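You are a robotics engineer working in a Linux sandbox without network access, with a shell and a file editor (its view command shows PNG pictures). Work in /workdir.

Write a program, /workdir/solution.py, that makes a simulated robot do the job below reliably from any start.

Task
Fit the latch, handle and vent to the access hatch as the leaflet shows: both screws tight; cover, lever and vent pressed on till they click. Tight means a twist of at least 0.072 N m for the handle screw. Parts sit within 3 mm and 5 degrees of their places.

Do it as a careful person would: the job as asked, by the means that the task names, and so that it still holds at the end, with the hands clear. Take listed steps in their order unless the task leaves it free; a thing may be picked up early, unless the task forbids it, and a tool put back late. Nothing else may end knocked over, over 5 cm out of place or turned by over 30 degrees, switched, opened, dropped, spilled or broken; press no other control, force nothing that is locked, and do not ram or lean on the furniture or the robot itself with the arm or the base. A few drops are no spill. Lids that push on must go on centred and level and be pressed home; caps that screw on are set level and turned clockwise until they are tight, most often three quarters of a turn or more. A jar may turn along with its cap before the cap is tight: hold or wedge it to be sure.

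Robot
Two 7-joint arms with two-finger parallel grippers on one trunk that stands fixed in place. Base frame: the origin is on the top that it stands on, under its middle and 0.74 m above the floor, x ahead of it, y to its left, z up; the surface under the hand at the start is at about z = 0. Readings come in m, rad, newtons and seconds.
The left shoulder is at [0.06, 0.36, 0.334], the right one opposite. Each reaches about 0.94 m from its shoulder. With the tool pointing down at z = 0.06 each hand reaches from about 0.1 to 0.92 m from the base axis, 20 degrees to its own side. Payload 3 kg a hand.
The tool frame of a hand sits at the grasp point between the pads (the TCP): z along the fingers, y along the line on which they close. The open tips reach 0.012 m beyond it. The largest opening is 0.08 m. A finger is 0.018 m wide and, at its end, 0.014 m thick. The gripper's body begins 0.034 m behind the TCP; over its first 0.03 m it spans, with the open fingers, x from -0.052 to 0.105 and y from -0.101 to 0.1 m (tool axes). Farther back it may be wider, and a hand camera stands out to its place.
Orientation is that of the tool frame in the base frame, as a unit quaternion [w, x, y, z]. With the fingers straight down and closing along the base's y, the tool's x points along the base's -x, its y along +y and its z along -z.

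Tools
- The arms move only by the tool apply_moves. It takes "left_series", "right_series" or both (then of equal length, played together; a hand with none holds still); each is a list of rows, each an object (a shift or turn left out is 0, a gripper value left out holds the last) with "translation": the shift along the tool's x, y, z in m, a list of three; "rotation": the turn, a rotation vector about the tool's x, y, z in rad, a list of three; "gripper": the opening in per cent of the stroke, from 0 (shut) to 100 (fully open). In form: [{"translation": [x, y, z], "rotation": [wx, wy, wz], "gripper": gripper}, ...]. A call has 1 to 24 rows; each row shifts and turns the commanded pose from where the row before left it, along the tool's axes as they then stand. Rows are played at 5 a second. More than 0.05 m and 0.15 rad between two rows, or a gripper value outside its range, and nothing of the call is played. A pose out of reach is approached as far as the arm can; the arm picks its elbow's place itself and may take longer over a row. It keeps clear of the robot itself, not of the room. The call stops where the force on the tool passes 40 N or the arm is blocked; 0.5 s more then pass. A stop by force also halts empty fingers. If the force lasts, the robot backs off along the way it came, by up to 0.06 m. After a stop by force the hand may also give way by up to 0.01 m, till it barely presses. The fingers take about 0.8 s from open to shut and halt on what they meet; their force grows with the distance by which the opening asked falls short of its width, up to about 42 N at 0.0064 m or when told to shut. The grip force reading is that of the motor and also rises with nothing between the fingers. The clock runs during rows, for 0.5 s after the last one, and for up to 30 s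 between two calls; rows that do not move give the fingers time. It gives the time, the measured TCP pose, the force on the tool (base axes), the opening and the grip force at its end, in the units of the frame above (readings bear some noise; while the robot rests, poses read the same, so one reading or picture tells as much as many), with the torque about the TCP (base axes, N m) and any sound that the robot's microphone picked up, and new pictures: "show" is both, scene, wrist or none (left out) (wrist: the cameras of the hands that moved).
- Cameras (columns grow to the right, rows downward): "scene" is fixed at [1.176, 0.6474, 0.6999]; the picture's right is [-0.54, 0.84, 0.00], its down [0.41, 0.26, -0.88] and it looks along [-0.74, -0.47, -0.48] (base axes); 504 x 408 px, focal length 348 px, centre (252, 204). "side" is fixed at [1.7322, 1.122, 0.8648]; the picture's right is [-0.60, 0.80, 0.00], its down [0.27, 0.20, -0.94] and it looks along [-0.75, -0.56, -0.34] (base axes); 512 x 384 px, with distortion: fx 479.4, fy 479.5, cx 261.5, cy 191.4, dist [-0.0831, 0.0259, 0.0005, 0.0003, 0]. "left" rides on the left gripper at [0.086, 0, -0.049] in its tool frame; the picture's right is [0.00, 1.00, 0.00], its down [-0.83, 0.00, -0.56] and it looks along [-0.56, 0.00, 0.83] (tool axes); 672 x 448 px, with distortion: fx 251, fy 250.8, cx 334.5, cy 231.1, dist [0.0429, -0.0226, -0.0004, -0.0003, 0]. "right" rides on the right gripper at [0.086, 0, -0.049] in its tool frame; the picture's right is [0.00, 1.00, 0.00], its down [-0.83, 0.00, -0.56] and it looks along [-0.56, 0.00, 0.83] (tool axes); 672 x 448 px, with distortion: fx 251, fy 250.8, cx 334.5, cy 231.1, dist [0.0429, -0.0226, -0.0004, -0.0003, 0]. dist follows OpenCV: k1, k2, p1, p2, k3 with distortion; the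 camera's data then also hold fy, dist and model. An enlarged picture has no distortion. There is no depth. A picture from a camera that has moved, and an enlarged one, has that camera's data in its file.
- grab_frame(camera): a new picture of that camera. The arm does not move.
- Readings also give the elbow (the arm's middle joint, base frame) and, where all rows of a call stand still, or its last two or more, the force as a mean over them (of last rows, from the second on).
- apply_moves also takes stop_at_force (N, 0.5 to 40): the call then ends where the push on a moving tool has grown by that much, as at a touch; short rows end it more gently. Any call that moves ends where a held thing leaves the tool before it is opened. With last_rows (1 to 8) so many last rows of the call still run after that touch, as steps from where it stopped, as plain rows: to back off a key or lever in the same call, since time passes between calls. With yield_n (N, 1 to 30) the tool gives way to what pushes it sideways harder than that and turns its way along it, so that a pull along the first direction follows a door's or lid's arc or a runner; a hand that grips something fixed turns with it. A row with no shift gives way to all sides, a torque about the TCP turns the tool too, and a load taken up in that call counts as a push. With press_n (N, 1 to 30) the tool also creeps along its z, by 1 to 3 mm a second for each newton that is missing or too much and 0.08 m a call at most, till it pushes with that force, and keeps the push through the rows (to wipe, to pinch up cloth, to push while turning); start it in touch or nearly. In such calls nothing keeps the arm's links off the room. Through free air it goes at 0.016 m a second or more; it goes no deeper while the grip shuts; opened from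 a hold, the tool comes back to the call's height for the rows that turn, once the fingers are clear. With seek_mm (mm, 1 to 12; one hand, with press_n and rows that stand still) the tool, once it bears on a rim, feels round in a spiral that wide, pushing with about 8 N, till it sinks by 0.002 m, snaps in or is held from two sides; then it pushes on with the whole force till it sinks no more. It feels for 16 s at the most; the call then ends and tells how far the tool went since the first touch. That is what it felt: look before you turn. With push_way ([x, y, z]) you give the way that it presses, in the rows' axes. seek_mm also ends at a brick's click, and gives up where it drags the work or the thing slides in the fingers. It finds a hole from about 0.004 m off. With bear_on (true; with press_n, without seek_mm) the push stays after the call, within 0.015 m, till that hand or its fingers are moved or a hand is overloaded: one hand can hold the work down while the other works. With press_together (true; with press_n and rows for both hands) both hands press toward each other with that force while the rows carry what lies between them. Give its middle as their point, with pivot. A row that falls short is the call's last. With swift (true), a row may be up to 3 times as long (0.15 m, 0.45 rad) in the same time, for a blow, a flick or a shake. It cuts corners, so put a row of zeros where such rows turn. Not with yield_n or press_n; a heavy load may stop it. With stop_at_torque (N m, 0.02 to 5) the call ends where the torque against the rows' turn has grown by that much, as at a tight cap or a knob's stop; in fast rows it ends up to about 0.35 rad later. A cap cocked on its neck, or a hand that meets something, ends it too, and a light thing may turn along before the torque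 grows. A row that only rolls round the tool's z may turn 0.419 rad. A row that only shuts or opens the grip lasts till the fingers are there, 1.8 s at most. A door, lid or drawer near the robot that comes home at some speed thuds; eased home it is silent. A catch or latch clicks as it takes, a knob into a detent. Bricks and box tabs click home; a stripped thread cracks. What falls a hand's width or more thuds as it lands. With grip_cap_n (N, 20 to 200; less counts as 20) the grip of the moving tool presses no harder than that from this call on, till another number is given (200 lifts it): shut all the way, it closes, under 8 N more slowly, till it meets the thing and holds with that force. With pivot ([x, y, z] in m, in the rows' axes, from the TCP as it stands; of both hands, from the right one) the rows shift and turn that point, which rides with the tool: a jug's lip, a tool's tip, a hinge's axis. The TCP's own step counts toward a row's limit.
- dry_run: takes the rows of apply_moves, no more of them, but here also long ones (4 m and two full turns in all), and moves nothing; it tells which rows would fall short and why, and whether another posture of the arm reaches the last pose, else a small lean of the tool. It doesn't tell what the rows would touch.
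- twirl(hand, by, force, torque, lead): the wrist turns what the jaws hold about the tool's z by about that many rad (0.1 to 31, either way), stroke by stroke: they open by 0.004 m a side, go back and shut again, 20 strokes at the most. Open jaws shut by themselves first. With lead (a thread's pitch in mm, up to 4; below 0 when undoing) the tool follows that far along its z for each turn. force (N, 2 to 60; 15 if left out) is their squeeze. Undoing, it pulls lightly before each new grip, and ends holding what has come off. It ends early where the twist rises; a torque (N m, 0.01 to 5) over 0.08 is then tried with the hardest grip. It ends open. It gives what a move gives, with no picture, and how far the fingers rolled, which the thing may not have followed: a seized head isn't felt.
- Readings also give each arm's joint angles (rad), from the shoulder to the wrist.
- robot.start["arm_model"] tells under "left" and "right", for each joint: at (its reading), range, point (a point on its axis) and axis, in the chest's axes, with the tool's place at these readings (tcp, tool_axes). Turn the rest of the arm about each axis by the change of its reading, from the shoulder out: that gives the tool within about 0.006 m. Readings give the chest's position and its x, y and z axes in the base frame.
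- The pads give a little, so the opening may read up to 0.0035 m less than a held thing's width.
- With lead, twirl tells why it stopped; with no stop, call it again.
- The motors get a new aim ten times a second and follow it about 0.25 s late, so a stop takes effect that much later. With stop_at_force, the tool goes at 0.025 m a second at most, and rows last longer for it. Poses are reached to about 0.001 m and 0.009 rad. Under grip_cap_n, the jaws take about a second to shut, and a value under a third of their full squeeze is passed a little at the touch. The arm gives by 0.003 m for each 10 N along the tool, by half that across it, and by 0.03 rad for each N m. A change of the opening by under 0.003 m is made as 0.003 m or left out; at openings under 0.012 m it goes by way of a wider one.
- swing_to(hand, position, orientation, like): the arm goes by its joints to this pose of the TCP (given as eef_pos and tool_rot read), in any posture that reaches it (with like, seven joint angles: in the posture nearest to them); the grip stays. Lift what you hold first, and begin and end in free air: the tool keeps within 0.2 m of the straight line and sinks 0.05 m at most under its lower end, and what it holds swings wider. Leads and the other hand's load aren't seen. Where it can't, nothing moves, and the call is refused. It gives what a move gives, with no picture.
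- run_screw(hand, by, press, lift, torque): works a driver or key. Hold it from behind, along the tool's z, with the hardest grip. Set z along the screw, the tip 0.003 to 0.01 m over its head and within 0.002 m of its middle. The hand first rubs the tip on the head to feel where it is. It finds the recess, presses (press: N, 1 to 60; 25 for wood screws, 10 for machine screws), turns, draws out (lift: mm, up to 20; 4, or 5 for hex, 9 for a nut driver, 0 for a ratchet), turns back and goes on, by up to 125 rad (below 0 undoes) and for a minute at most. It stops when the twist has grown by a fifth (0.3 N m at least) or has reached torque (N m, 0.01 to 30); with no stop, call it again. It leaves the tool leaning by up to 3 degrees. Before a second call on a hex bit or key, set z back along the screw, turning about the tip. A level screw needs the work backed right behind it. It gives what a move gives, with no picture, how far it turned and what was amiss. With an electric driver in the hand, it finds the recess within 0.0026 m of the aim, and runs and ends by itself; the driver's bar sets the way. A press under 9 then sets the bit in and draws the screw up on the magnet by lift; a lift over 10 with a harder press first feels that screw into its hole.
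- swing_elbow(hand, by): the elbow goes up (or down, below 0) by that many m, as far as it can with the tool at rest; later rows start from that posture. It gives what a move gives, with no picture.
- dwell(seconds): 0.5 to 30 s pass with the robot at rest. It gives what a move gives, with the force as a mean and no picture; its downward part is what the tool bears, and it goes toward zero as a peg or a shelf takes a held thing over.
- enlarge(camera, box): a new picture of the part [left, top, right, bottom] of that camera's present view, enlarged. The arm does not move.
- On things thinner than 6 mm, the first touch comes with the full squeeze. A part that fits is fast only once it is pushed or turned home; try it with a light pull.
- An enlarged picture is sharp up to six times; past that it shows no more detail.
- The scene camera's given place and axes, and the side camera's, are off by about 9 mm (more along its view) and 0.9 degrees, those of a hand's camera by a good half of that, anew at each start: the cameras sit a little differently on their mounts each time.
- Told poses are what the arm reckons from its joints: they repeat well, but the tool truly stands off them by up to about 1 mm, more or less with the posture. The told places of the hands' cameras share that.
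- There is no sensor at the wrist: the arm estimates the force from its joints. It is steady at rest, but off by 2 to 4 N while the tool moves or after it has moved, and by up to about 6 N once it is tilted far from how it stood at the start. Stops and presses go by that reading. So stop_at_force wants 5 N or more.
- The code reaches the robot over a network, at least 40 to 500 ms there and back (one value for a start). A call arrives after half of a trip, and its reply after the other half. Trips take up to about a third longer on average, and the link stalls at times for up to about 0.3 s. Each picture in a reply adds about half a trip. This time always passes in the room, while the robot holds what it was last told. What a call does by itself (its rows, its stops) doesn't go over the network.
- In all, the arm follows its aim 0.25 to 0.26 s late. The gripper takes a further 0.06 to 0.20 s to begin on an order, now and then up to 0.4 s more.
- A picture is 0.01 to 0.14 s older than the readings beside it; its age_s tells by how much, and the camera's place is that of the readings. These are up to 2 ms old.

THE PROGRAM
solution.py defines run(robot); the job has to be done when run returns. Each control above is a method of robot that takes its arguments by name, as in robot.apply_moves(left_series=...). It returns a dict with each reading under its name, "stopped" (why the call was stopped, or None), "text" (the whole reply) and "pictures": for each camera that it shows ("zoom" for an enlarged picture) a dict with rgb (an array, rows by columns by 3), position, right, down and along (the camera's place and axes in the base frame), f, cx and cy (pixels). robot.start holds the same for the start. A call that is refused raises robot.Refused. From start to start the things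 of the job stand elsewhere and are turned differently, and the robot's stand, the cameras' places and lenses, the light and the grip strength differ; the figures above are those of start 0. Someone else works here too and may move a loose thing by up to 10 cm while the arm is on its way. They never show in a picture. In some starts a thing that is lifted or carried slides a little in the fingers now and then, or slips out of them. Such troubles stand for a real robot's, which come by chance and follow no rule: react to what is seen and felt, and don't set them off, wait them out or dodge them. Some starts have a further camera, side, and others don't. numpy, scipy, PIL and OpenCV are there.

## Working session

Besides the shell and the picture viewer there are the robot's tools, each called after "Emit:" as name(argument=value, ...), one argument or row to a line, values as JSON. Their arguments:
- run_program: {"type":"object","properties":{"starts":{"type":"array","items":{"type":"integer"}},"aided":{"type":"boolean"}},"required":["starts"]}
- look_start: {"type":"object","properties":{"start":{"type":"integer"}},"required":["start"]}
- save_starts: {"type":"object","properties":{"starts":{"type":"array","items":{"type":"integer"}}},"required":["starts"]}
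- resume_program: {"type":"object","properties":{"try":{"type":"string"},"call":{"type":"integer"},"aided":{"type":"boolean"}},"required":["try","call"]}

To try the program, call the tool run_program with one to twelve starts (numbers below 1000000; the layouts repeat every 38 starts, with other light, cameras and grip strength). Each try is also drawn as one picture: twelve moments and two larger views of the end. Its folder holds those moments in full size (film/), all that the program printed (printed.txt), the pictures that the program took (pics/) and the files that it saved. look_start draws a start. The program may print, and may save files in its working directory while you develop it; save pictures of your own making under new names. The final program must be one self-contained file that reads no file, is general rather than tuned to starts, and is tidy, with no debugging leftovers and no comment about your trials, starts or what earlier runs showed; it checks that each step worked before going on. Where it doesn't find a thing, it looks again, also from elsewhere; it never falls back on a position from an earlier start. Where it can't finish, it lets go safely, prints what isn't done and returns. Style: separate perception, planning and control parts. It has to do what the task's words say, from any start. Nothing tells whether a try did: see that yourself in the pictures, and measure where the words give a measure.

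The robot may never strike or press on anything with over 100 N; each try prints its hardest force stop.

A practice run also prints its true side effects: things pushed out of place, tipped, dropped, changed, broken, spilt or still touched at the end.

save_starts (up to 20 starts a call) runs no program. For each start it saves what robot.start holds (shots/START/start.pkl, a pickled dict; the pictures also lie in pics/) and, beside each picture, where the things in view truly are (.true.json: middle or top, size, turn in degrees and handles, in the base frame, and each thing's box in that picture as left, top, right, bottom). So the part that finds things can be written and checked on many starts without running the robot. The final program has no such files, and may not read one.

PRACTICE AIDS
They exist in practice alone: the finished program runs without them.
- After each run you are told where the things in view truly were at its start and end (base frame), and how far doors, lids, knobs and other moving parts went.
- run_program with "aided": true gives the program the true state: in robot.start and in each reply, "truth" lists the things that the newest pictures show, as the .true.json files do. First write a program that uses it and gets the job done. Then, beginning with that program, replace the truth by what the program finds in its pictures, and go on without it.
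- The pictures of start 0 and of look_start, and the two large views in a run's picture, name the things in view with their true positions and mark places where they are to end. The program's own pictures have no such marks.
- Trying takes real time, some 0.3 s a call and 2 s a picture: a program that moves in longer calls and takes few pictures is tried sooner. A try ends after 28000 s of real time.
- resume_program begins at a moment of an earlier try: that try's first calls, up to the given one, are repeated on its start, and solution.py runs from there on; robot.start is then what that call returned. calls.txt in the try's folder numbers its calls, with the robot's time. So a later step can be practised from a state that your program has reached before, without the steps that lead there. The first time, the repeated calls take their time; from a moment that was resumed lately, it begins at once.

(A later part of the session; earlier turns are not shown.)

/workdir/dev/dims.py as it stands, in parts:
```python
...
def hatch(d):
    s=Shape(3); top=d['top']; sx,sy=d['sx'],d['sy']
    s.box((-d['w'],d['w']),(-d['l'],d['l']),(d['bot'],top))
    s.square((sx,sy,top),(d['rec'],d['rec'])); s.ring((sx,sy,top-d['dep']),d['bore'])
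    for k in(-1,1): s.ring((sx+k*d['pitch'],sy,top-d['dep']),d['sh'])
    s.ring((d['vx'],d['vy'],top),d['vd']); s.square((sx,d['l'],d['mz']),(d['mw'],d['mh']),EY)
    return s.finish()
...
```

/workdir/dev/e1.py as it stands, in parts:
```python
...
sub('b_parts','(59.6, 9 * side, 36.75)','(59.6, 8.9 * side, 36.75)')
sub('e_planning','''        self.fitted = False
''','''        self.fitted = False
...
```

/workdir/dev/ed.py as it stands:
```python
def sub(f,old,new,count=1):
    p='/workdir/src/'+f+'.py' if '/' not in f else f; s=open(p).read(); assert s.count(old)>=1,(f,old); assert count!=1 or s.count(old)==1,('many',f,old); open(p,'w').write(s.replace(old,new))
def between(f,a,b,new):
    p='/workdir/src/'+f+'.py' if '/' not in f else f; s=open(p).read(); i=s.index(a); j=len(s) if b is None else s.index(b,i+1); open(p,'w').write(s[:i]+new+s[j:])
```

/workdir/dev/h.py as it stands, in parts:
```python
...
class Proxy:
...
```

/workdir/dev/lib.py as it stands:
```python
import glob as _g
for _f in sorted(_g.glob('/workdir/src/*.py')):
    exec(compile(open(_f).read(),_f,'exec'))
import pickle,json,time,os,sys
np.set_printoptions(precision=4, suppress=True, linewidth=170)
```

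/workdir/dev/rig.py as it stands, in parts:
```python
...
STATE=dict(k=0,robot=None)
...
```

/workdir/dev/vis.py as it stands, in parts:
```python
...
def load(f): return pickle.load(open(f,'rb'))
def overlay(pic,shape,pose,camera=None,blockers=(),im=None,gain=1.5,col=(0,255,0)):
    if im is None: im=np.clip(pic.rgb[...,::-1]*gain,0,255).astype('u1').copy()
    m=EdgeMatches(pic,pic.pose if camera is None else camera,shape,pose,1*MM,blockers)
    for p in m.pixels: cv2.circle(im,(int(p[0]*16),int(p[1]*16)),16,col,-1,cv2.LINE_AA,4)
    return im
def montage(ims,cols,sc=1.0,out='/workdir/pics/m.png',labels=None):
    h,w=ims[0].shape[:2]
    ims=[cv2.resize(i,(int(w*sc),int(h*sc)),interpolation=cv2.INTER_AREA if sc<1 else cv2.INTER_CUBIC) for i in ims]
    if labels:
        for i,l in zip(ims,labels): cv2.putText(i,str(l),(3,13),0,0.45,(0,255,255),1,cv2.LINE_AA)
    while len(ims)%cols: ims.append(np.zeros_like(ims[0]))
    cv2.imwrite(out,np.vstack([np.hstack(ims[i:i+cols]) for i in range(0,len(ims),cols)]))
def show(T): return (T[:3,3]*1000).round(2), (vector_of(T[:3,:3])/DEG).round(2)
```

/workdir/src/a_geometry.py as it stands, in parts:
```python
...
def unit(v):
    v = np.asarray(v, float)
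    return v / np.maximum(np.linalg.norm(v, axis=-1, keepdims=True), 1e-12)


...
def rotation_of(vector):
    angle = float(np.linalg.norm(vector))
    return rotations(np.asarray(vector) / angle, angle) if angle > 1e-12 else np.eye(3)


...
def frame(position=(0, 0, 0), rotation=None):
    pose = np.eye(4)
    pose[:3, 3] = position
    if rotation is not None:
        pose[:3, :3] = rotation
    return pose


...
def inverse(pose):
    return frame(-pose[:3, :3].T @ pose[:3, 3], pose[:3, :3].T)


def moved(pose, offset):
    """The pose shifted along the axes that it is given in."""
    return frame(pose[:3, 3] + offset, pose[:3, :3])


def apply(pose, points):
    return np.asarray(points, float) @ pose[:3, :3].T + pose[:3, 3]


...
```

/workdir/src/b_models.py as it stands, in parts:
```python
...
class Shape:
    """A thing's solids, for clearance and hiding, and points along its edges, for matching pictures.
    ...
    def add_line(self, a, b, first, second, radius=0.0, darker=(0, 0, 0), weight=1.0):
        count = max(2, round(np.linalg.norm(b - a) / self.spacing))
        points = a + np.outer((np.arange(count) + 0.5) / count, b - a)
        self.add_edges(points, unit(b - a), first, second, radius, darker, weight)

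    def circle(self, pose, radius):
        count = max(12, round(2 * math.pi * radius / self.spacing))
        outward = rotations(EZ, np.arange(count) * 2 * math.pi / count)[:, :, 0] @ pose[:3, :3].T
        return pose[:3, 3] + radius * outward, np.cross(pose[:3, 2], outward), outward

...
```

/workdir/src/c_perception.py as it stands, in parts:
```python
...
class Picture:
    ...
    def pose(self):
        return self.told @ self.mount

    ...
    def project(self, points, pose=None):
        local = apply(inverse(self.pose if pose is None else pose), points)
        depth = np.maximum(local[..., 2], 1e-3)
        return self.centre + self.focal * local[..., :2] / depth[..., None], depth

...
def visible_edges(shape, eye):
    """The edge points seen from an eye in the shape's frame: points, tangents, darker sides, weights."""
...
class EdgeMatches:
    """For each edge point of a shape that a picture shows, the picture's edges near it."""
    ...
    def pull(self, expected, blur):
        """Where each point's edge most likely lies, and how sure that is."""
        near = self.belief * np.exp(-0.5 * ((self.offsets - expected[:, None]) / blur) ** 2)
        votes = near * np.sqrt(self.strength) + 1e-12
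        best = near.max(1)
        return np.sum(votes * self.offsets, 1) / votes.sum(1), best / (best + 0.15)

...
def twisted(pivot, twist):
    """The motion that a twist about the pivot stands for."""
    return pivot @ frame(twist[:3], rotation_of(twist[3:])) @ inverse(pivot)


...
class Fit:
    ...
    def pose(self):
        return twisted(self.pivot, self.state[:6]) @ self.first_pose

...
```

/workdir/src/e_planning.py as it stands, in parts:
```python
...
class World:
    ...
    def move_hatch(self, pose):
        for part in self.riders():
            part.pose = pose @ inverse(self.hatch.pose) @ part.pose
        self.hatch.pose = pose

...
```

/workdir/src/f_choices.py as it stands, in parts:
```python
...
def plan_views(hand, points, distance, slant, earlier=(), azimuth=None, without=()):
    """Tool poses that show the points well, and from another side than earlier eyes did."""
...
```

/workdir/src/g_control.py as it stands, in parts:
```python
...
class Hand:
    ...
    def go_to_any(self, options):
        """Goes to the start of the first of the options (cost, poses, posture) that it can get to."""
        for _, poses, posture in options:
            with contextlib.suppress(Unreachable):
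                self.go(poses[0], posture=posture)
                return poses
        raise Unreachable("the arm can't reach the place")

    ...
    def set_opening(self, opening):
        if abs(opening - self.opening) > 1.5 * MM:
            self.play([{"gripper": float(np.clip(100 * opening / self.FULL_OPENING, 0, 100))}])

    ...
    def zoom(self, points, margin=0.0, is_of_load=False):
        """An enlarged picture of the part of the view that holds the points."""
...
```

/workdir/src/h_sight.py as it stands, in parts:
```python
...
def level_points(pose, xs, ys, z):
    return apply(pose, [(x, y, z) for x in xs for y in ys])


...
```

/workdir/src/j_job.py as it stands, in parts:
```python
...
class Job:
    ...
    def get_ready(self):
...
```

```bash
cd /workdir/dev; python3 - <<'E'
from ed import *
sub('a_geometry','''def moved(pose, offset):''','''def rigid(pose):
    """The pose without the rounding errors that products pile up."""
    return frame(pose[:3, 3], Rotation.from_matrix(pose[:3, :3]).as_matrix())


def moved(pose, offset):''')
sub('e_planning','''            part.pose = pose @ inverse(self.hatch.pose) @ part.pose
        self.hatch.pose = pose''','''            part.pose = rigid(pose @ inverse(self.hatch.pose) @ part.pose)
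        self.hatch.pose = rigid(pose)''')
sub('c_perception','return twisted(self.pivot, self.state[:6]) @ self.first_pose','return rigid(twisted(self.pivot, self.state[:6]) @ self.first_pose)')
E
cat > exp.py <<'E'
from rig import *
def run(robot):
    robot=Proxy(robot); STATE['robot']=robot; job=Job(robot); job.get_ready(); hand=job.hand; w=job.world
    out=dict(mount=hand.mount.copy(),side=hand.side,pics=[])
    hand.go_to_any(plan_views(hand,level_points(w.hatch.pose,(-.05,.05),(-.05,.05),HATCH_TOP),.2,26*DEG))
    for op in (.08,.05,.02):
        hand.set_opening(op)
        for s in ((1,-1) if op>.03 else (0,)):
            p=hand.zoom(apply(hand.pose,[(x,s*(op/2+.007)+y,z) for x in(-.01,.01) for y in (-.01,.01) for z in(-.02,.013)]),4*MM+(s==0)*.012)
            out['pics'].append((hand.opening,s,hand.pose.copy(),p))
    pickle.dump(out,open('fing.pkl','wb'))
E
cat vis.py | head -40
```

```text
from lib import *
def load(f): return pickle.load(open(f,'rb'))
def overlay(pic,shape,pose,camera=None,blockers=(),im=None,gain=1.5,col=(0,255,0)):
    if im is None: im=np.clip(pic.rgb[...,::-1]*gain,0,255).astype('u1').copy()
    m=EdgeMatches(pic,pic.pose if camera is None else camera,shape,pose,1*MM,blockers)
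    for p in m.pixels: cv2.circle(im,(int(p[0]*16),int(p[1]*16)),16,col,-1,cv2.LINE_AA,4)
    return im
def montage(ims,cols,sc=1.0,out='/workdir/pics/m.png',labels=None):
    h,w=ims[0].shape[:2]
    ims=[cv2.resize(i,(int(w*sc),int(h*sc)),interpolation=cv2.INTER_AREA if sc<1 else cv2.INTER_CUBIC) for i in ims]
    if labels:
        for i,l in zip(ims,labels): cv2.putText(i,str(l),(3,13),0,0.45,(0,255,255),1,cv2.LINE_AA)
    while len(ims)%cols: ims.append(np.zeros_like(ims[0]))
    cv2.imwrite(out,np.vstack([np.hstack(ims[i:i+cols]) for i in range(0,len(ims),cols)]))
def show(T): return (T[:3,3]*1000).round(2), (vector_of(T[:3,:3])/DEG).round(2)
```

Emit:
run_program(
  starts=[84,90,93,88,105,77],
)

```text
start 84: the program ran to its end; ended at 84 s after 54 calls; force stops 0; side effects: none; picture: runs/030_start84/film.png
truly, at the start (base frame, m): access hatch middle [0.523, -0.445, 0.029], turned 137.0 degrees; tubular latch middle [0.683, -0.353, 0.009], turned 28.0 degrees; square spindle middle [0.405, -0.176, 0.04], turned 135.0 degrees; spring cassette middle [0.64, -0.633, 0.005], turned -139.0 degrees; inner rose plate middle [0.721, -0.505, 0.005], turned -154.0 degrees; handle screw middle [0.371, -0.222, 0.003], turned -88.0 degrees; handle screw middle [0.647, -0.279, 0.003], turned 74.0 degrees; rose cover middle [0.769, -0.43, 0.008], turned 120.0 degrees; lever handle middle [0.45, -0.082, 0.01], turned -31.0 degrees; round vent middle [0.834, -0.518, 0.011], turned -73.0 degrees; electric cross screwdriver middle [0.342, -0.284, 0.159], turned 135.0 degrees; access hatch leaflet middle [0.364, -0.595, 0.203], turned 135.0 degrees; way bar (green end pushed in: it drives in; red: o middle [0.346, -0.281, 0.108], slid to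 0.005 (shut -0.005, open 0.005); heating manifold leaflet middle [0.206, -0.745, 0.203], turned -45.0 degrees
truly, at the end (base frame, m): access hatch middle [0.523, -0.445, 0.029], turned 137.0 degrees; tubular latch middle [0.683, -0.353, 0.009], turned 28.0 degrees; square spindle middle [0.405, -0.176, 0.04], turned 135.0 degrees; spring cassette middle [0.64, -0.633, 0.005], turned -139.0 degrees; inner rose plate middle [0.721, -0.505, 0.005], turned -154.0 degrees; handle screw middle [0.371, -0.222, 0.003], turned -88.0 degrees; handle screw middle [0.647, -0.279, 0.003], turned 74.0 degrees; rose cover middle [0.769, -0.43, 0.008], turned 120.0 degrees; lever handle middle [0.45, -0.082, 0.01], turned -31.0 degrees; round vent middle [0.834, -0.518, 0.011], turned -73.0 degrees; access hatch leaflet middle [0.364, -0.595, 0.203], turned 135.0 degrees; electric cross screwdriver middle [0.342, -0.284, 0.159], turned 135.0 degrees; way bar (green end pushed in: it drives in; red: o middle [0.346, -0.281, 0.108], slid to 0.005 (shut -0.005, open 0.005); electric cross screwdriver shaft middle [0.342, -0.285, 0.055], turned to -0.0 degrees (shut 0.0, open 360.0); trim sleeve middle [0.778, -0.749, 0.021], turned 135.0 degrees; flow knob middle [0.842, -0.686, 0.013], turned 135.0 degrees
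truly, parts that move: way bar (green end pushed in: it drives in; red: o slides from -5 (shut) to 5 (open) mm: 5 at the start, 5 to 5 on the way, 5 at the end; electric cross screwdriver shaft turns from 0 (shut) to 360 (open) degrees: -0 at the start, -0 to -0 on the way, -0 at the end

start 90: the program ran to its end; ended at 86 s after 53 calls; force stops 0; side effects: none; picture: runs/030_start90/film.png
truly, at the start (base frame, m): access hatch middle [0.528, 0.11, 0.029], turned 180.0 degrees; tubular latch middle [0.532, 0.264, 0.009], turned 76.0 degrees; square spindle middle [0.261, 0.212, 0.04], turned 180.0 degrees; spring cassette middle [0.752, 0.197, 0.005], turned -80.0 degrees; inner rose plate middle [0.677, 0.264, 0.005], turned 14.0 degrees; handle screw middle [0.736, 0.294, 0.003], turned 99.0 degrees; handle screw middle [0.309, 0.347, 0.003], turned 17.0 degrees; rose cover middle [0.737, 0.086, 0.008], turned -79.0 degrees; lever handle middle [0.335, 0.27, 0.016], turned -18.0 degrees; round vent middle [0.801, 0.29, 0.011], turned 109.0 degrees; access hatch leaflet middle [0.528, -0.114, 0.203], turned 180.0 degrees; electric cross screwdriver middle [0.293, 0.091, 0.159], turned 180.0 degrees; way bar (green end pushed in: it drives in; red: o middle [0.293, 0.096, 0.108], slid to 0.005 (shut -0.005, open 0.005); electric cross screwdriver shaft middle [0.293, 0.09, 0.055], turned to -0.0 degrees (shut 0.0, open 360.0); trim sleeve middle [0.93, 0.07, 0.021], turned 180.0 degrees; flow knob middle [0.93, 0.16, 0.013], turned 180.0 degrees
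truly, at the end (base frame, m): access hatch middle [0.528, 0.11, 0.029], turned 180.0 degrees; tubular latch middle [0.532, 0.264, 0.009], turned 76.0 degrees; square spindle middle [0.261, 0.212, 0.04], turned 180.0 degrees; spring cassette middle [0.752, 0.197, 0.005], turned -80.0 degrees; inner rose plate middle [0.677, 0.264, 0.005], turned 14.0 degrees; rose cover middle [0.737, 0.086, 0.008], turned -79.0 degrees; lever handle middle [0.335, 0.27, 0.016], turned -18.0 degrees; round vent middle [0.801, 0.29, 0.011], turned 109.0 degrees; access hatch leaflet middle [0.528, -0.114, 0.203], turned 180.0 degrees; electric cross screwdriver middle [0.293, 0.091, 0.159], turned 180.0 degrees; heating manifold leaflet middle [0.522, -0.331, 0.203], turned 0.0 degrees; trim sleeve middle [0.93, 0.07, 0.021], turned 180.0 degrees; flow knob middle [0.93, 0.16, 0.013], turned 180.0 degrees
truly, parts that move: way bar (green end pushed in: it drives in; red: o slides from -5 (shut) to 5 (open) mm: 5 at the start, 5 to 5 on the way, 5 at the end; electric cross screwdriver shaft turns from 0 (shut) to 360 (open) degrees: -0 at the start, -0 to -0 on the way, -0 at the end

start 93: the program ran to its end; ended at 98 s after 54 calls; force stops 0; side effects: none; picture: runs/030_start93/film.png
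truly, at the start (base frame, m): access hatch middle [0.528, 0.11, 0.029], turned 180.0 degrees; tubular latch middle [0.714, 0.084, 0.009], turned 24.0 degrees; square spindle middle [0.261, 0.212, 0.04], turned 180.0 degrees; spring cassette middle [0.788, 0.037, 0.005], turned 146.0 degrees; inner rose plate middle [0.814, 0.191, 0.005], turned 171.0 degrees; handle screw middle [0.308, 0.248, 0.003], turned -110.0 degrees; rose cover middle [0.701, 0.192, 0.008], turned 94.0 degrees; lever handle middle [0.39, 0.296, 0.01], turned -104.0 degrees; round vent middle [0.551, 0.276, 0.011], turned -118.0 degrees; access hatch leaflet middle [0.528, -0.114, 0.203], turned 180.0 degrees; electric cross screwdriver middle [0.293, 0.091, 0.159], turned 180.0 degrees; way bar (green end pushed in: it drives in; red: o middle [0.293, 0.096, 0.108], slid to 0.005 (shut -0.005, open 0.005); electric cross screwdriver shaft middle [0.293, 0.09, 0.055], turned to -0.0 degrees (shut 0.0, open 360.0); heating manifold leaflet middle [0.522, -0.331, 0.203], turned 0.0 degrees
truly, at the end (base frame, m): access hatch middle [0.528, 0.11, 0.029], turned 180.0 degrees; tubular latch middle [0.714, 0.084, 0.009], turned 24.0 degrees; square spindle middle [0.261, 0.212, 0.04], turned 180.0 degrees; spring cassette middle [0.788, 0.037, 0.005], turned 146.0 degrees; inner rose plate middle [0.814, 0.191, 0.005], turned 171.0 degrees; handle screw middle [0.224, 0.251, 0.003], turned 154.0 degrees; rose cover middle [0.701, 0.192, 0.008], turned 94.0 degrees; lever handle middle [0.39, 0.296, 0.01], turned -104.0 degrees; round vent middle [0.551, 0.276, 0.011], turned -118.0 degrees; access hatch leaflet middle [0.528, -0.114, 0.203], turned 180.0 degrees; electric cross screwdriver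 middle [0.293, 0.091, 0.159], turned 180.0 degrees; heating manifold leaflet middle [0.522, -0.331, 0.203], turned 0.0 degrees; trim sleeve middle [0.93, 0.07, 0.021], turned 180.0 degrees; flow knob middle [0.93, 0.16, 0.013], turned 180.0 degrees
truly, parts that move: way bar (green end pushed in: it drives in; red: o slides from -5 (shut) to 5 (open) mm: 5 at the start, 5 to 5 on the way, 5 at the end; electric cross screwdriver shaft turns from 0 (shut) to 360 (open) degrees: -0 at the start, -0 to -0 on the way, -0 at the end

start 88: the program ran to its end; ended at 90 s after 56 calls; force stops 0; side effects: none; picture: runs/030_start88/film.png
truly, at the start (base frame, m): access hatch middle [0.517, 0.104, 0.029], turned 177.0 degrees; tubular latch middle [0.525, 0.288, 0.009], turned 40.0 degrees; spring cassette middle [0.81, 0.22, 0.005], turned -17.0 degrees; inner rose plate middle [0.737, 0.135, 0.005], turned 3.0 degrees; handle screw middle [0.439, 0.292, 0.003], turned 143.0 degrees; handle screw middle [0.449, 0.243, 0.003], turned 136.0 degrees; rose cover middle [0.661, 0.261, 0.008], turned -94.0 degrees; lever handle middle [0.334, 0.293, 0.034], turned -90.0 degrees; round vent middle [0.791, 0.283, 0.011], turned -180.0 degrees; access hatch leaflet middle [0.528, -0.114, 0.203], turned 180.0 degrees; electric cross screwdriver middle [0.293, 0.091, 0.159], turned 180.0 degrees; heating manifold leaflet middle [0.522, -0.331, 0.203], turned 0.0 degrees
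truly, at the end (base frame, m): access hatch middle [0.517, 0.104, 0.029], turned 177.0 degrees; tubular latch middle [0.525, 0.288, 0.009], turned 40.0 degrees; square spindle middle [0.261, 0.212, 0.04], turned 180.0 degrees; spring cassette middle [0.81, 0.22, 0.005], turned -17.0 degrees; inner rose plate middle [0.737, 0.135, 0.005], turned 3.0 degrees; handle screw middle [0.439, 0.292, 0.003], turned 143.0 degrees; handle screw middle [0.449, 0.243, 0.003], turned 136.0 degrees; rose cover middle [0.661, 0.261, 0.008], turned -94.0 degrees; lever handle middle [0.334, 0.293, 0.034], turned -90.0 degrees; round vent middle [0.791, 0.283, 0.011], turned -180.0 degrees; access hatch leaflet middle [0.528, -0.114, 0.203], turned 180.0 degrees; electric cross screwdriver middle [0.293, 0.091, 0.159], turned 180.0 degrees; way bar (green end pushed in: it drives in; red: o middle [0.293, 0.096, 0.108], slid to 0.005 (shut -0.005, open 0.005); electric cross screwdriver shaft middle [0.293, 0.09, 0.055], turned to -0.0 degrees (shut 0.0, open 360.0); heating manifold leaflet middle [0.522, -0.331, 0.203], turned 0.0 degrees; trim sleeve middle [0.93, 0.07, 0.021], turned -180.0 degrees
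truly, parts that move: way bar (green end pushed in: it drives in; red: o slides from -5 (shut) to 5 (open) mm: 5 at the start, 5 to 5 on the way, 5 at the end; electric cross screwdriver shaft turns from 0 (shut) to 360 (open) degrees: -0 at the start, -0 to -0 on the way, -0 at the end

start 105: the program ran to its end; ended at 93 s after 54 calls; force stops 0; side effects: none; picture: runs/030_start105/film.png
truly, at the start (base frame, m): access hatch middle [0.528, 0.11, 0.029], turned 180.0 degrees; tubular latch middle [0.472, 0.315, 0.009], turned 103.0 degrees; square spindle middle [0.261, 0.212, 0.04], turned 180.0 degrees; spring cassette middle [0.698, 0.283, 0.005], turned -22.0 degrees; inner rose plate middle [0.703, 0.212, 0.005], turned 118.0 degrees; handle screw middle [0.638, 0.339, 0.003], turned 64.0 degrees; handle screw middle [0.45, 0.228, 0.003], turned 3.0 degrees; rose cover middle [0.769, 0.299, 0.008], turned -81.0 degrees; lever handle middle [0.345, 0.321, 0.001], turned 161.0 degrees; round vent middle [0.809, 0.113, 0.011], turned 72.0 degrees; access hatch leaflet middle [0.528, -0.114, 0.203], turned 180.0 degrees; electric cross screwdriver middle [0.293, 0.091, 0.159], turned 180.0 degrees; trim sleeve middle [0.93, 0.07, 0.021], turned 180.0 degrees; way bar (green end pushed in: it drives in; red: o middle [0.293, 0.096, 0.108], slid to 0.005 (shut -0.005, open 0.005); heating manifold leaflet middle [0.522, -0.331, 0.203], turned 0.0 degrees; flow knob middle [0.93, 0.16, 0.013], turned 180.0 degrees
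truly, at the end (base frame, m): access hatch middle [0.528, 0.11, 0.029], turned 180.0 degrees; tubular latch middle [0.472, 0.315, 0.009], turned 103.0 degrees; square spindle middle [0.261, 0.212, 0.04], turned 180.0 degrees; spring cassette middle [0.698, 0.283, 0.005], turned -22.0 degrees; inner rose plate middle [0.703, 0.212, 0.005], turned 118.0 degrees; rose cover middle [0.769, 0.299, 0.008], turned -81.0 degrees; lever handle middle [0.345, 0.321, 0.001], turned 161.0 degrees; round vent middle [0.809, 0.113, 0.011], turned 72.0 degrees; access hatch leaflet middle [0.528, -0.114, 0.203], turned 180.0 degrees; electric cross screwdriver middle [0.293, 0.091, 0.159], turned 180.0 degrees; heating manifold leaflet middle [0.522, -0.331, 0.203], turned 0.0 degrees; trim sleeve middle [0.93, 0.07, 0.021], turned 180.0 degrees; flow knob middle [0.93, 0.16, 0.013], turned 180.0 degrees
truly, parts that move: way bar (green end pushed in: it drives in; red: o slides from -5 (shut) to 5 (open) mm: 5 at the start, 5 to 5 on the way, 5 at the end; electric cross screwdriver shaft turns from 0 (shut) to 360 (open) degrees: -0 at the start, -0 to -0 on the way, -0 at the end

start 77: the program ran to its end; ended at 87 s after 55 calls; force stops 0; side effects: none; picture: runs/030_start77/film.png
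truly, at the start (base frame, m): access hatch middle [0.509, 0.083, 0.029], turned 173.0 degrees; tubular latch middle [0.735, 0.059, 0.009], turned 43.0 degrees; spring cassette middle [0.514, 0.27, 0.005], turned -87.0 degrees; inner rose plate middle [0.725, 0.212, 0.005], turned 127.0 degrees; handle screw middle [0.446, 0.263, 0.003], turned -37.0 degrees; handle screw middle [0.486, 0.334, 0.003], turned 179.0 degrees; rose cover middle [0.683, 0.308, 0.008], turned -154.0 degrees; lever handle middle [0.309, 0.312, 0.021], turned 158.0 degrees; round vent middle [0.79, 0.322, 0.011], turned -47.0 degrees; access hatch leaflet middle [0.528, -0.114, 0.203], turned 180.0 degrees; electric cross screwdriver middle [0.293, 0.091, 0.159], turned 180.0 degrees; heating manifold leaflet middle [0.522, -0.331, 0.203], turned 0.0 degrees
truly, at the end (base frame, m): access hatch middle [0.509, 0.083, 0.029], turned 173.0 degrees; tubular latch middle [0.735, 0.059, 0.009], turned 43.0 degrees; square spindle middle [0.261, 0.212, 0.04], turned 180.0 degrees; spring cassette middle [0.514, 0.27, 0.005], turned -87.0 degrees; inner rose plate middle [0.725, 0.212, 0.005], turned 127.0 degrees; handle screw middle [0.446, 0.263, 0.003], turned -37.0 degrees; handle screw middle [0.486, 0.334, 0.003], turned 179.0 degrees; rose cover middle [0.683, 0.308, 0.008], turned -154.0 degrees; lever handle middle [0.309, 0.312, 0.021], turned 158.0 degrees; round vent middle [0.79, 0.322, 0.011], turned -47.0 degrees; access hatch leaflet middle [0.528, -0.114, 0.203], turned 180.0 degrees; electric cross screwdriver middle [0.293, 0.091, 0.159], turned 180.0 degrees; way bar (green end pushed in: it drives in; red: o middle [0.293, 0.096, 0.108], slid to 0.005 (shut -0.005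, open 0.005); heating manifold leaflet middle [0.522, -0.331, 0.203], turned 0.0 degrees
truly, parts that move: way bar (green end pushed in: it drives in; red: o slides from -5 (shut) to 5 (open) mm: 5 at the start, 5 to 5 on the way, 5 at the end; electric cross screwdriver shaft turns from 0 (shut) to 360 (open) degrees: -0 at the start, -0 to -0 on the way, -0 at the end
```

```bash
cd /workdir/dev; cat > t43.py <<'E'
from h import *
D={s:load(f'/workdir/runs/030_start{s}/fing.pkl') for s in (84,90,93,88,105,77)}
if __name__=='__main__':
  ims=[];lab=[]
  for s in (90,84,93):
    for i in (0,2,4):
        op,sg,tool,p=D[s]['pics'][i]; im=np.clip(p.rgb[...,::-1]*1.6,0,255).astype('u1').copy()
        for side in (1,-1):
            for x in (-9,9):
                for z in (12,0,-10):
                    u=p.project(apply(tool,np.array([x*MM,side*op/2,z*MM])))[0]; cv2.circle(im,tuple(int(v) for v in u),2,(0,255,0),-1)
        ims.append(im); lab.append(f'{s} {op} f{p.focal:.0f}')
  montage(ims,3,.9,labels=lab)
E
python3 t43.py
```

```text
(no output)
```

View /workdir/pics/m.png

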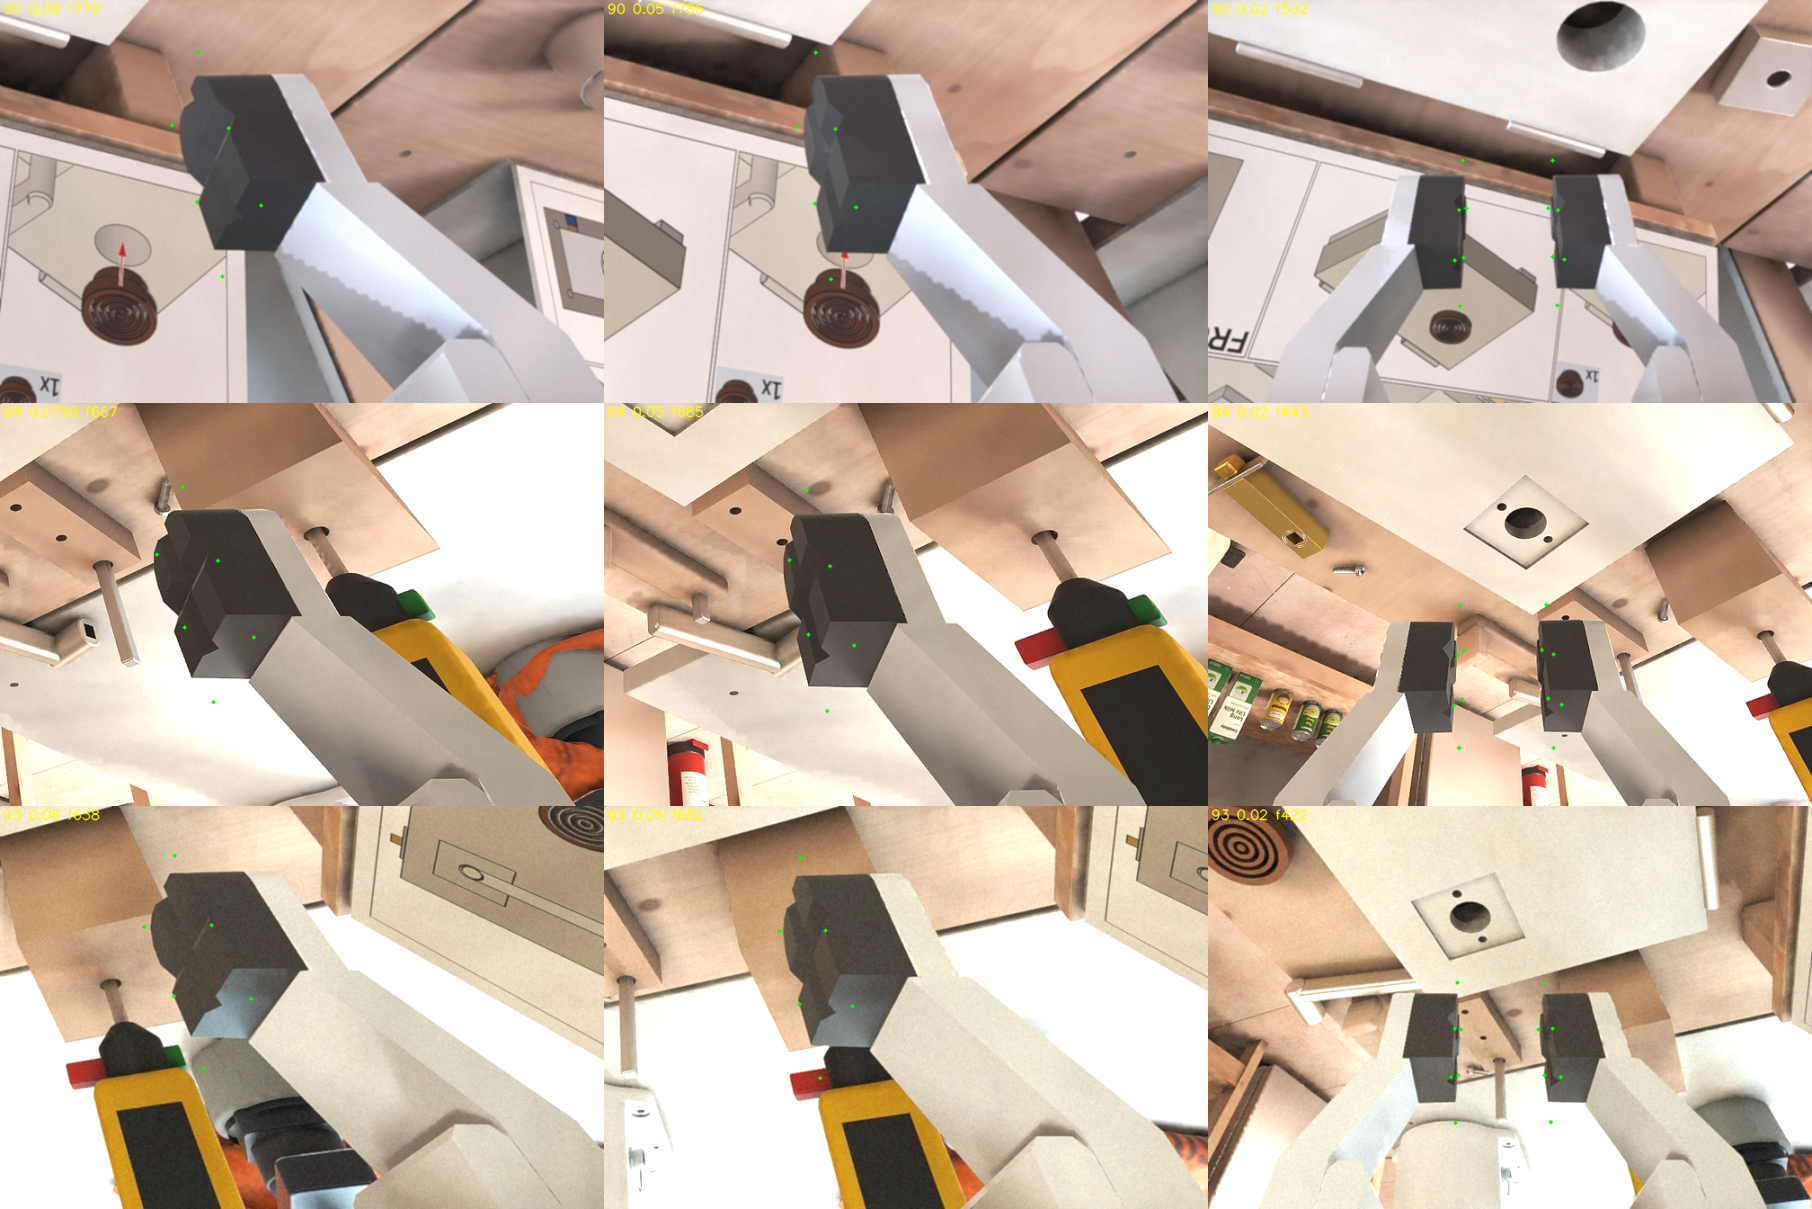

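```bash
cd /workdir/dev; cat > t44.py <<'E'
from t43 import *
ims=[]
for s,i in ((90,0),(90,2)):
    op,sg,tool,p=D[s]['pics'][i]; im=(255*np.clip(p.rgb[...,::-1]/255.*1.5,0,1)**.6).astype('u1')
    x0,y0=170,60; im=cv2.resize(im[y0:y0+260,x0:x0+290],None,fx=3,fy=3,interpolation=cv2.INTER_CUBIC)
    for x in range(180,460,20): cv2.putText(im,str(x),((x-x0)*3-10,10),0,.35,(0,0,255)); cv2.line(im,((x-x0)*3+1,12),((x-x0)*3+1,20),(0,0,255))
    for y in range(80,320,20): cv2.putText(im,str(y),(0,(y-y0)*3+4),0,.35,(0,0,255))
    for x in range(180,460,20):
        for y in range(80,320,20): cv2.circle(im,((x-x0)*3+1,(y-y0)*3+1),1,(0,0,255),-1)
    ims.append(im)
montage(ims,2,1)
E
python3 t44.py
```

```text
(no output)
```

View /workdir/pics/m.png

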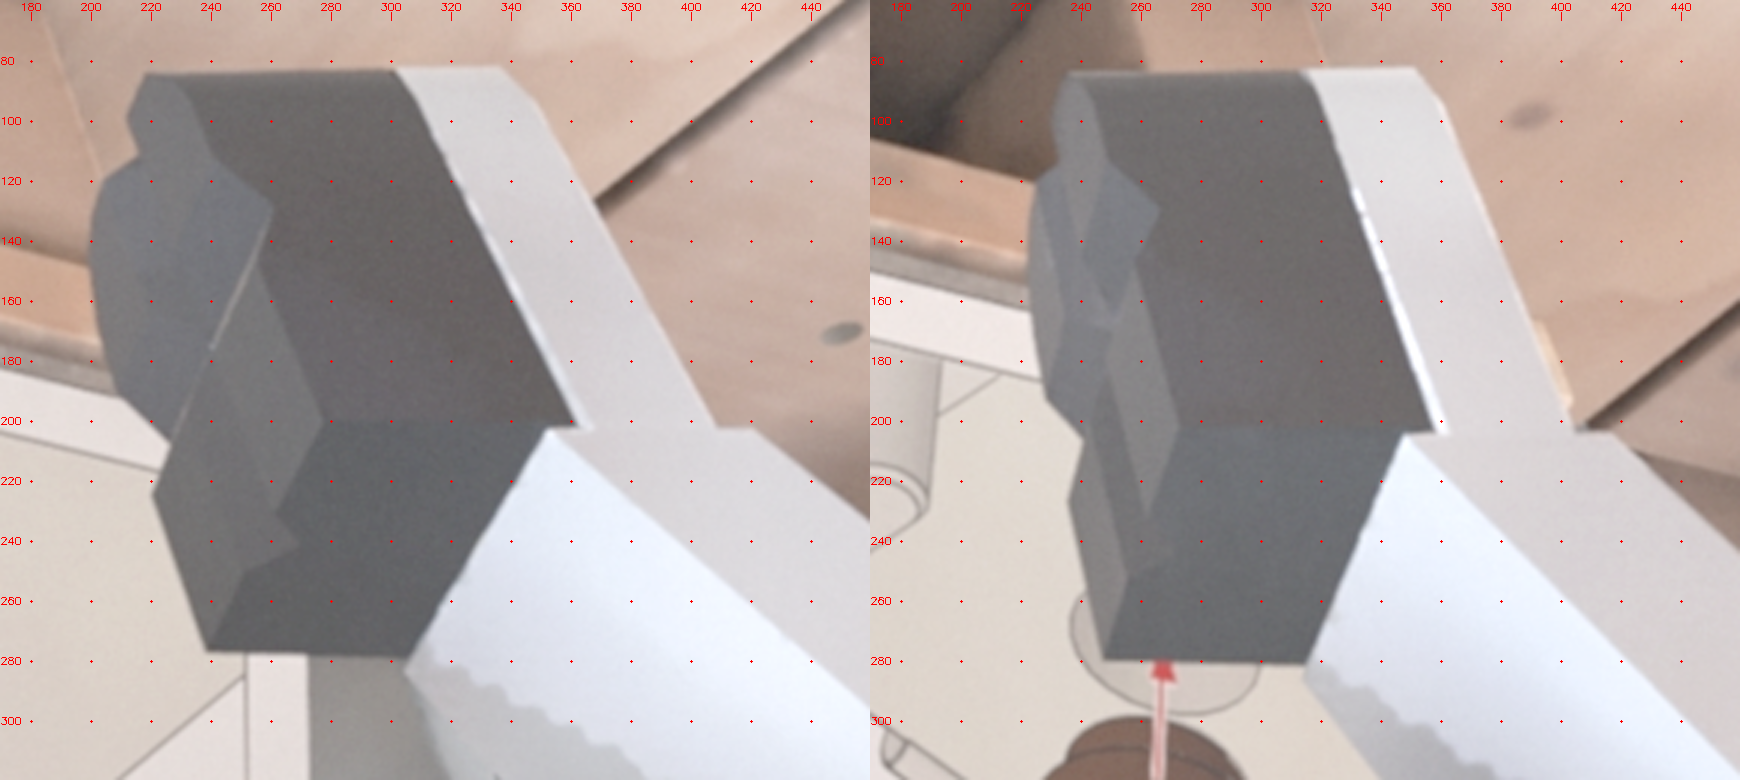

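```bash
cd /workdir/dev; cat > t44.py <<'E'
from t43 import *
from scipy.optimize import least_squares
A=[(219,84),(301,83),(310,97),(362,200),(352,203),(306,278),(238,276),(220,224),(277,200)]
B=[(236,84),(313,84),(320,97),(357,202),(347,205),(315,281),(247,279),(236,227),(273,202)]
P=[D[90]['pics'][i] for i in (0,2)]
for a,b in zip(A,B):
    f=lambda X:np.concatenate([p.project(apply(tool,X*MM+EY*op/2))[0]-u for (op,_,tool,p),u in zip(P,(a,b))])
    r=least_squares(f,np.zeros(3)); print(r.x.round(2),r.fun.round(1))
E
python3 t44.py
```

```text
[ 4.74  0.57 11.24] [-0.  -0.3  0.   0.3]
[9.08 8.81 8.08] [ 0.   0.2 -0.  -0.2]
[9.13 9.06 6.09] [-0.  -0.4  0.   0.3]
[ 9.12  9.08 -7.  ] [ 0.   0.1 -0.  -0.1]
[ 8.78  8.03 -7.14] [ 0.   0.1 -0.  -0.1]
[-8.58  8.19 -6.87] [ 0.   0.2 -0.  -0.2]
[-9.01  0.12 -6.42] [ 0.   0.2 -0.  -0.2]
[-9.7   0.34  0.31] [ 0.   0.5 -0.  -0.5]
[ 7.91  0.36 -6.3 ] [ 0.   0.1 -0.  -0.1]
```

```bash
cd /workdir/dev; export OMP_NUM_THREADS=1; cat > t45.py <<'E'
from t43 import *
from scipy.optimize import least_squares
TM=frame((0.086,0,-0.049),Hand.CAMERA_AXES)
def pads(op,m):
    w,z0,z1,t,t2,yi,r=m; sh=Shape(.7)
    for s in (1,-1):
        def line(a,b,dark,first=(1,0,-1),second=None,rad=0):
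            a,b=(np.array([x,s*(y+op/MM/2),z])*MM for x,y,z in (a,b)); f=unit(first)
            sh.add_line(a,b,f,f if second is None else unit(second),rad*MM,np.array(dark)*(1,s,1))
        line((w-r,1,z1-r),(w-r,t-1,z1-r),(0,0,-1),EX,EZ,r)
        line((w,t,z0+.7),(w,t,5.5),(0,-1,0))
        line((w-1,t2,z0),(1-w,t2,z0),(0,-1,0))
        line((-w,.7,z0),(-w,t2-.7,z0),(1,0,0))
        line((-w,yi,z0+.7),(-w,yi,-.5),(0,1,0))
    sh.solids=[]; sh.corners=lambda:np.zeros((1,3))
    return sh
def pics(s):
    out=[]
    for op,sg,tool,p in D[s]['pics']:
        if not hasattr(p,'done'): p.told=inverse(tool)@p.told; p.in_the_way=[]; p.done=1
        out.append((op,p))
    return out
if __name__=='__main__':
  m=np.array([8.9,-7,10.5,9.05,8.1,.1,4.]); M={s:D[s]['mount'].copy() for s in D}; M0={s:M[s].copy() for s in D}
  piv=inverse(TM)
  for s in D: print(s,'told',show(inverse(TM)@pics(s)[0][1].told))
  for reach in (4,2,1,.5,.3,.3):
    obs=[]
    for k,s in enumerate(D):
        for op,p in pics(s):
            sh=pads(op,m); cam=p.told@M[s]; e=EdgeMatches(p,cam,sh,np.eye(4),reach*MM,[]); off,sure=e.pull(np.zeros(len(e.points)),max(1,reach*MM*e.scale/2))
            allp=visible_edges(sh,cam[:3,3])[0]; idx=[np.argmin(np.linalg.norm(allp-q,axis=1)) for q in e.points]
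            obs.append((k,s,op,p,e.pixels+e.normals*off[:,None],e.normals,sure,np.array(idx),len(allp),sh))
    m0=m.copy()
    # linearise the model points in m
    J=[]
    for k,s,op,p,u,n,sure,idx,N,sh in obs:
        eye=(p.told@M[s])[:3,3]; P0=visible_edges(sh,eye)[0][idx]; d=[]
        for j in range(7):
            mm=m0.copy(); mm[j]+=1e-4; d.append((visible_edges(pads(op,mm),eye)[0][idx]-P0)/1e-4)
        J.append((P0,np.array(d)))
    def mount(x,k,s): return inverse(TM)@frame(x[7+6*k:10+6*k]*MM,rotation_of(x[10+6*k:13+6*k]*DEG))@TM@M0[s]
    def res(x):
        r=[]
        for (k,s,op,p,u,n,sure,idx,N,sh),(P0,d) in zip(obs,J):
            r.append(np.sum((p.project(P0+np.tensordot(x[:7]-m0,d,1),p.told@mount(x,k,s))[0]-u)*n,1)*sure)
        X=x[7:].reshape(-1,6); r+=[(X*(.5,.5,.5,2,2,2)).ravel(),[(x[6]-4)*5]]
        return np.concatenate(r)
    x0=np.concatenate([m,np.zeros(6*len(D))]) if reach==4 else x
    R=least_squares(res,x0,loss='soft_l1',f_scale=.5); x=R.x; m=x[:7].copy()
    for k,s in enumerate(D): M[s]=mount(x,k,s)
    print(reach,m.round(2),'med res px',np.median(np.abs(R.fun)).round(2))
  for k,s in enumerate(D): print(s,x[7+6*k:13+6*k].round(2))
  ims=[overlay(p,pads(op,m),np.eye(4),p.told@M[s]) for s in (84,93,105) for op,p in pics(s)[::2]]; montage(ims,3,.9)
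E
python3 t45.py
```

```text
84 told (array([-1.56,  0.96, -0.35]), array([-0., -0., -0.]))
90 told (array([-0.17,  0.14, -0.03]), array([ 0.,  0., -0.]))
93 told (array([-0.27, -0.14, -0.33]), array([-0.,  0., -0.]))
88 told (array([-0.03, -0.2 ,  0.11]), array([0., 0., 0.]))
105 told (array([0.1 , 0.08, 0.06]), array([ 0., -0.,  0.]))
77 told (array([-0.3 , -0.09,  0.14]), array([ 0.,  0., -0.]))
4 [ 8.78 -7.28 10.16  9.21  8.03  0.1   3.87] med res px 0.65
2 [ 8.59 -6.76 10.7   9.34  8.08  0.02  3.97] med res px 0.31
1 [ 8.48 -6.86 10.6   9.36  8.06 -0.14  4.01] med res px 0.24
0.5 [ 8.46 -6.82 10.64  9.37  8.07 -0.17  4.01] med res px 0.21
0.3 [ 8.44 -6.81 10.66  9.37  8.06 -0.17  4.02] med res px 0.2
0.3 [ 8.44 -6.8  10.67  9.37  8.06 -0.18  4.03] med res px 0.2
84 [-0.05  1.78  0.41  0.04 -0.07 -0.04]
90 [-0.16 -0.04  0.15  0.03 -0.23 -0.16]
93 [-0.78  0.27 -0.29  0.06 -0.03 -0.14]
88 [-0.76 -0.21 -0.06 -0.02 -0.04  0.01]
105 [-0.1  -0.01  0.09  0.02 -0.25  0.14]
77 [-0.23  0.1  -0.21  0.01 -0.12 -0.05]
```

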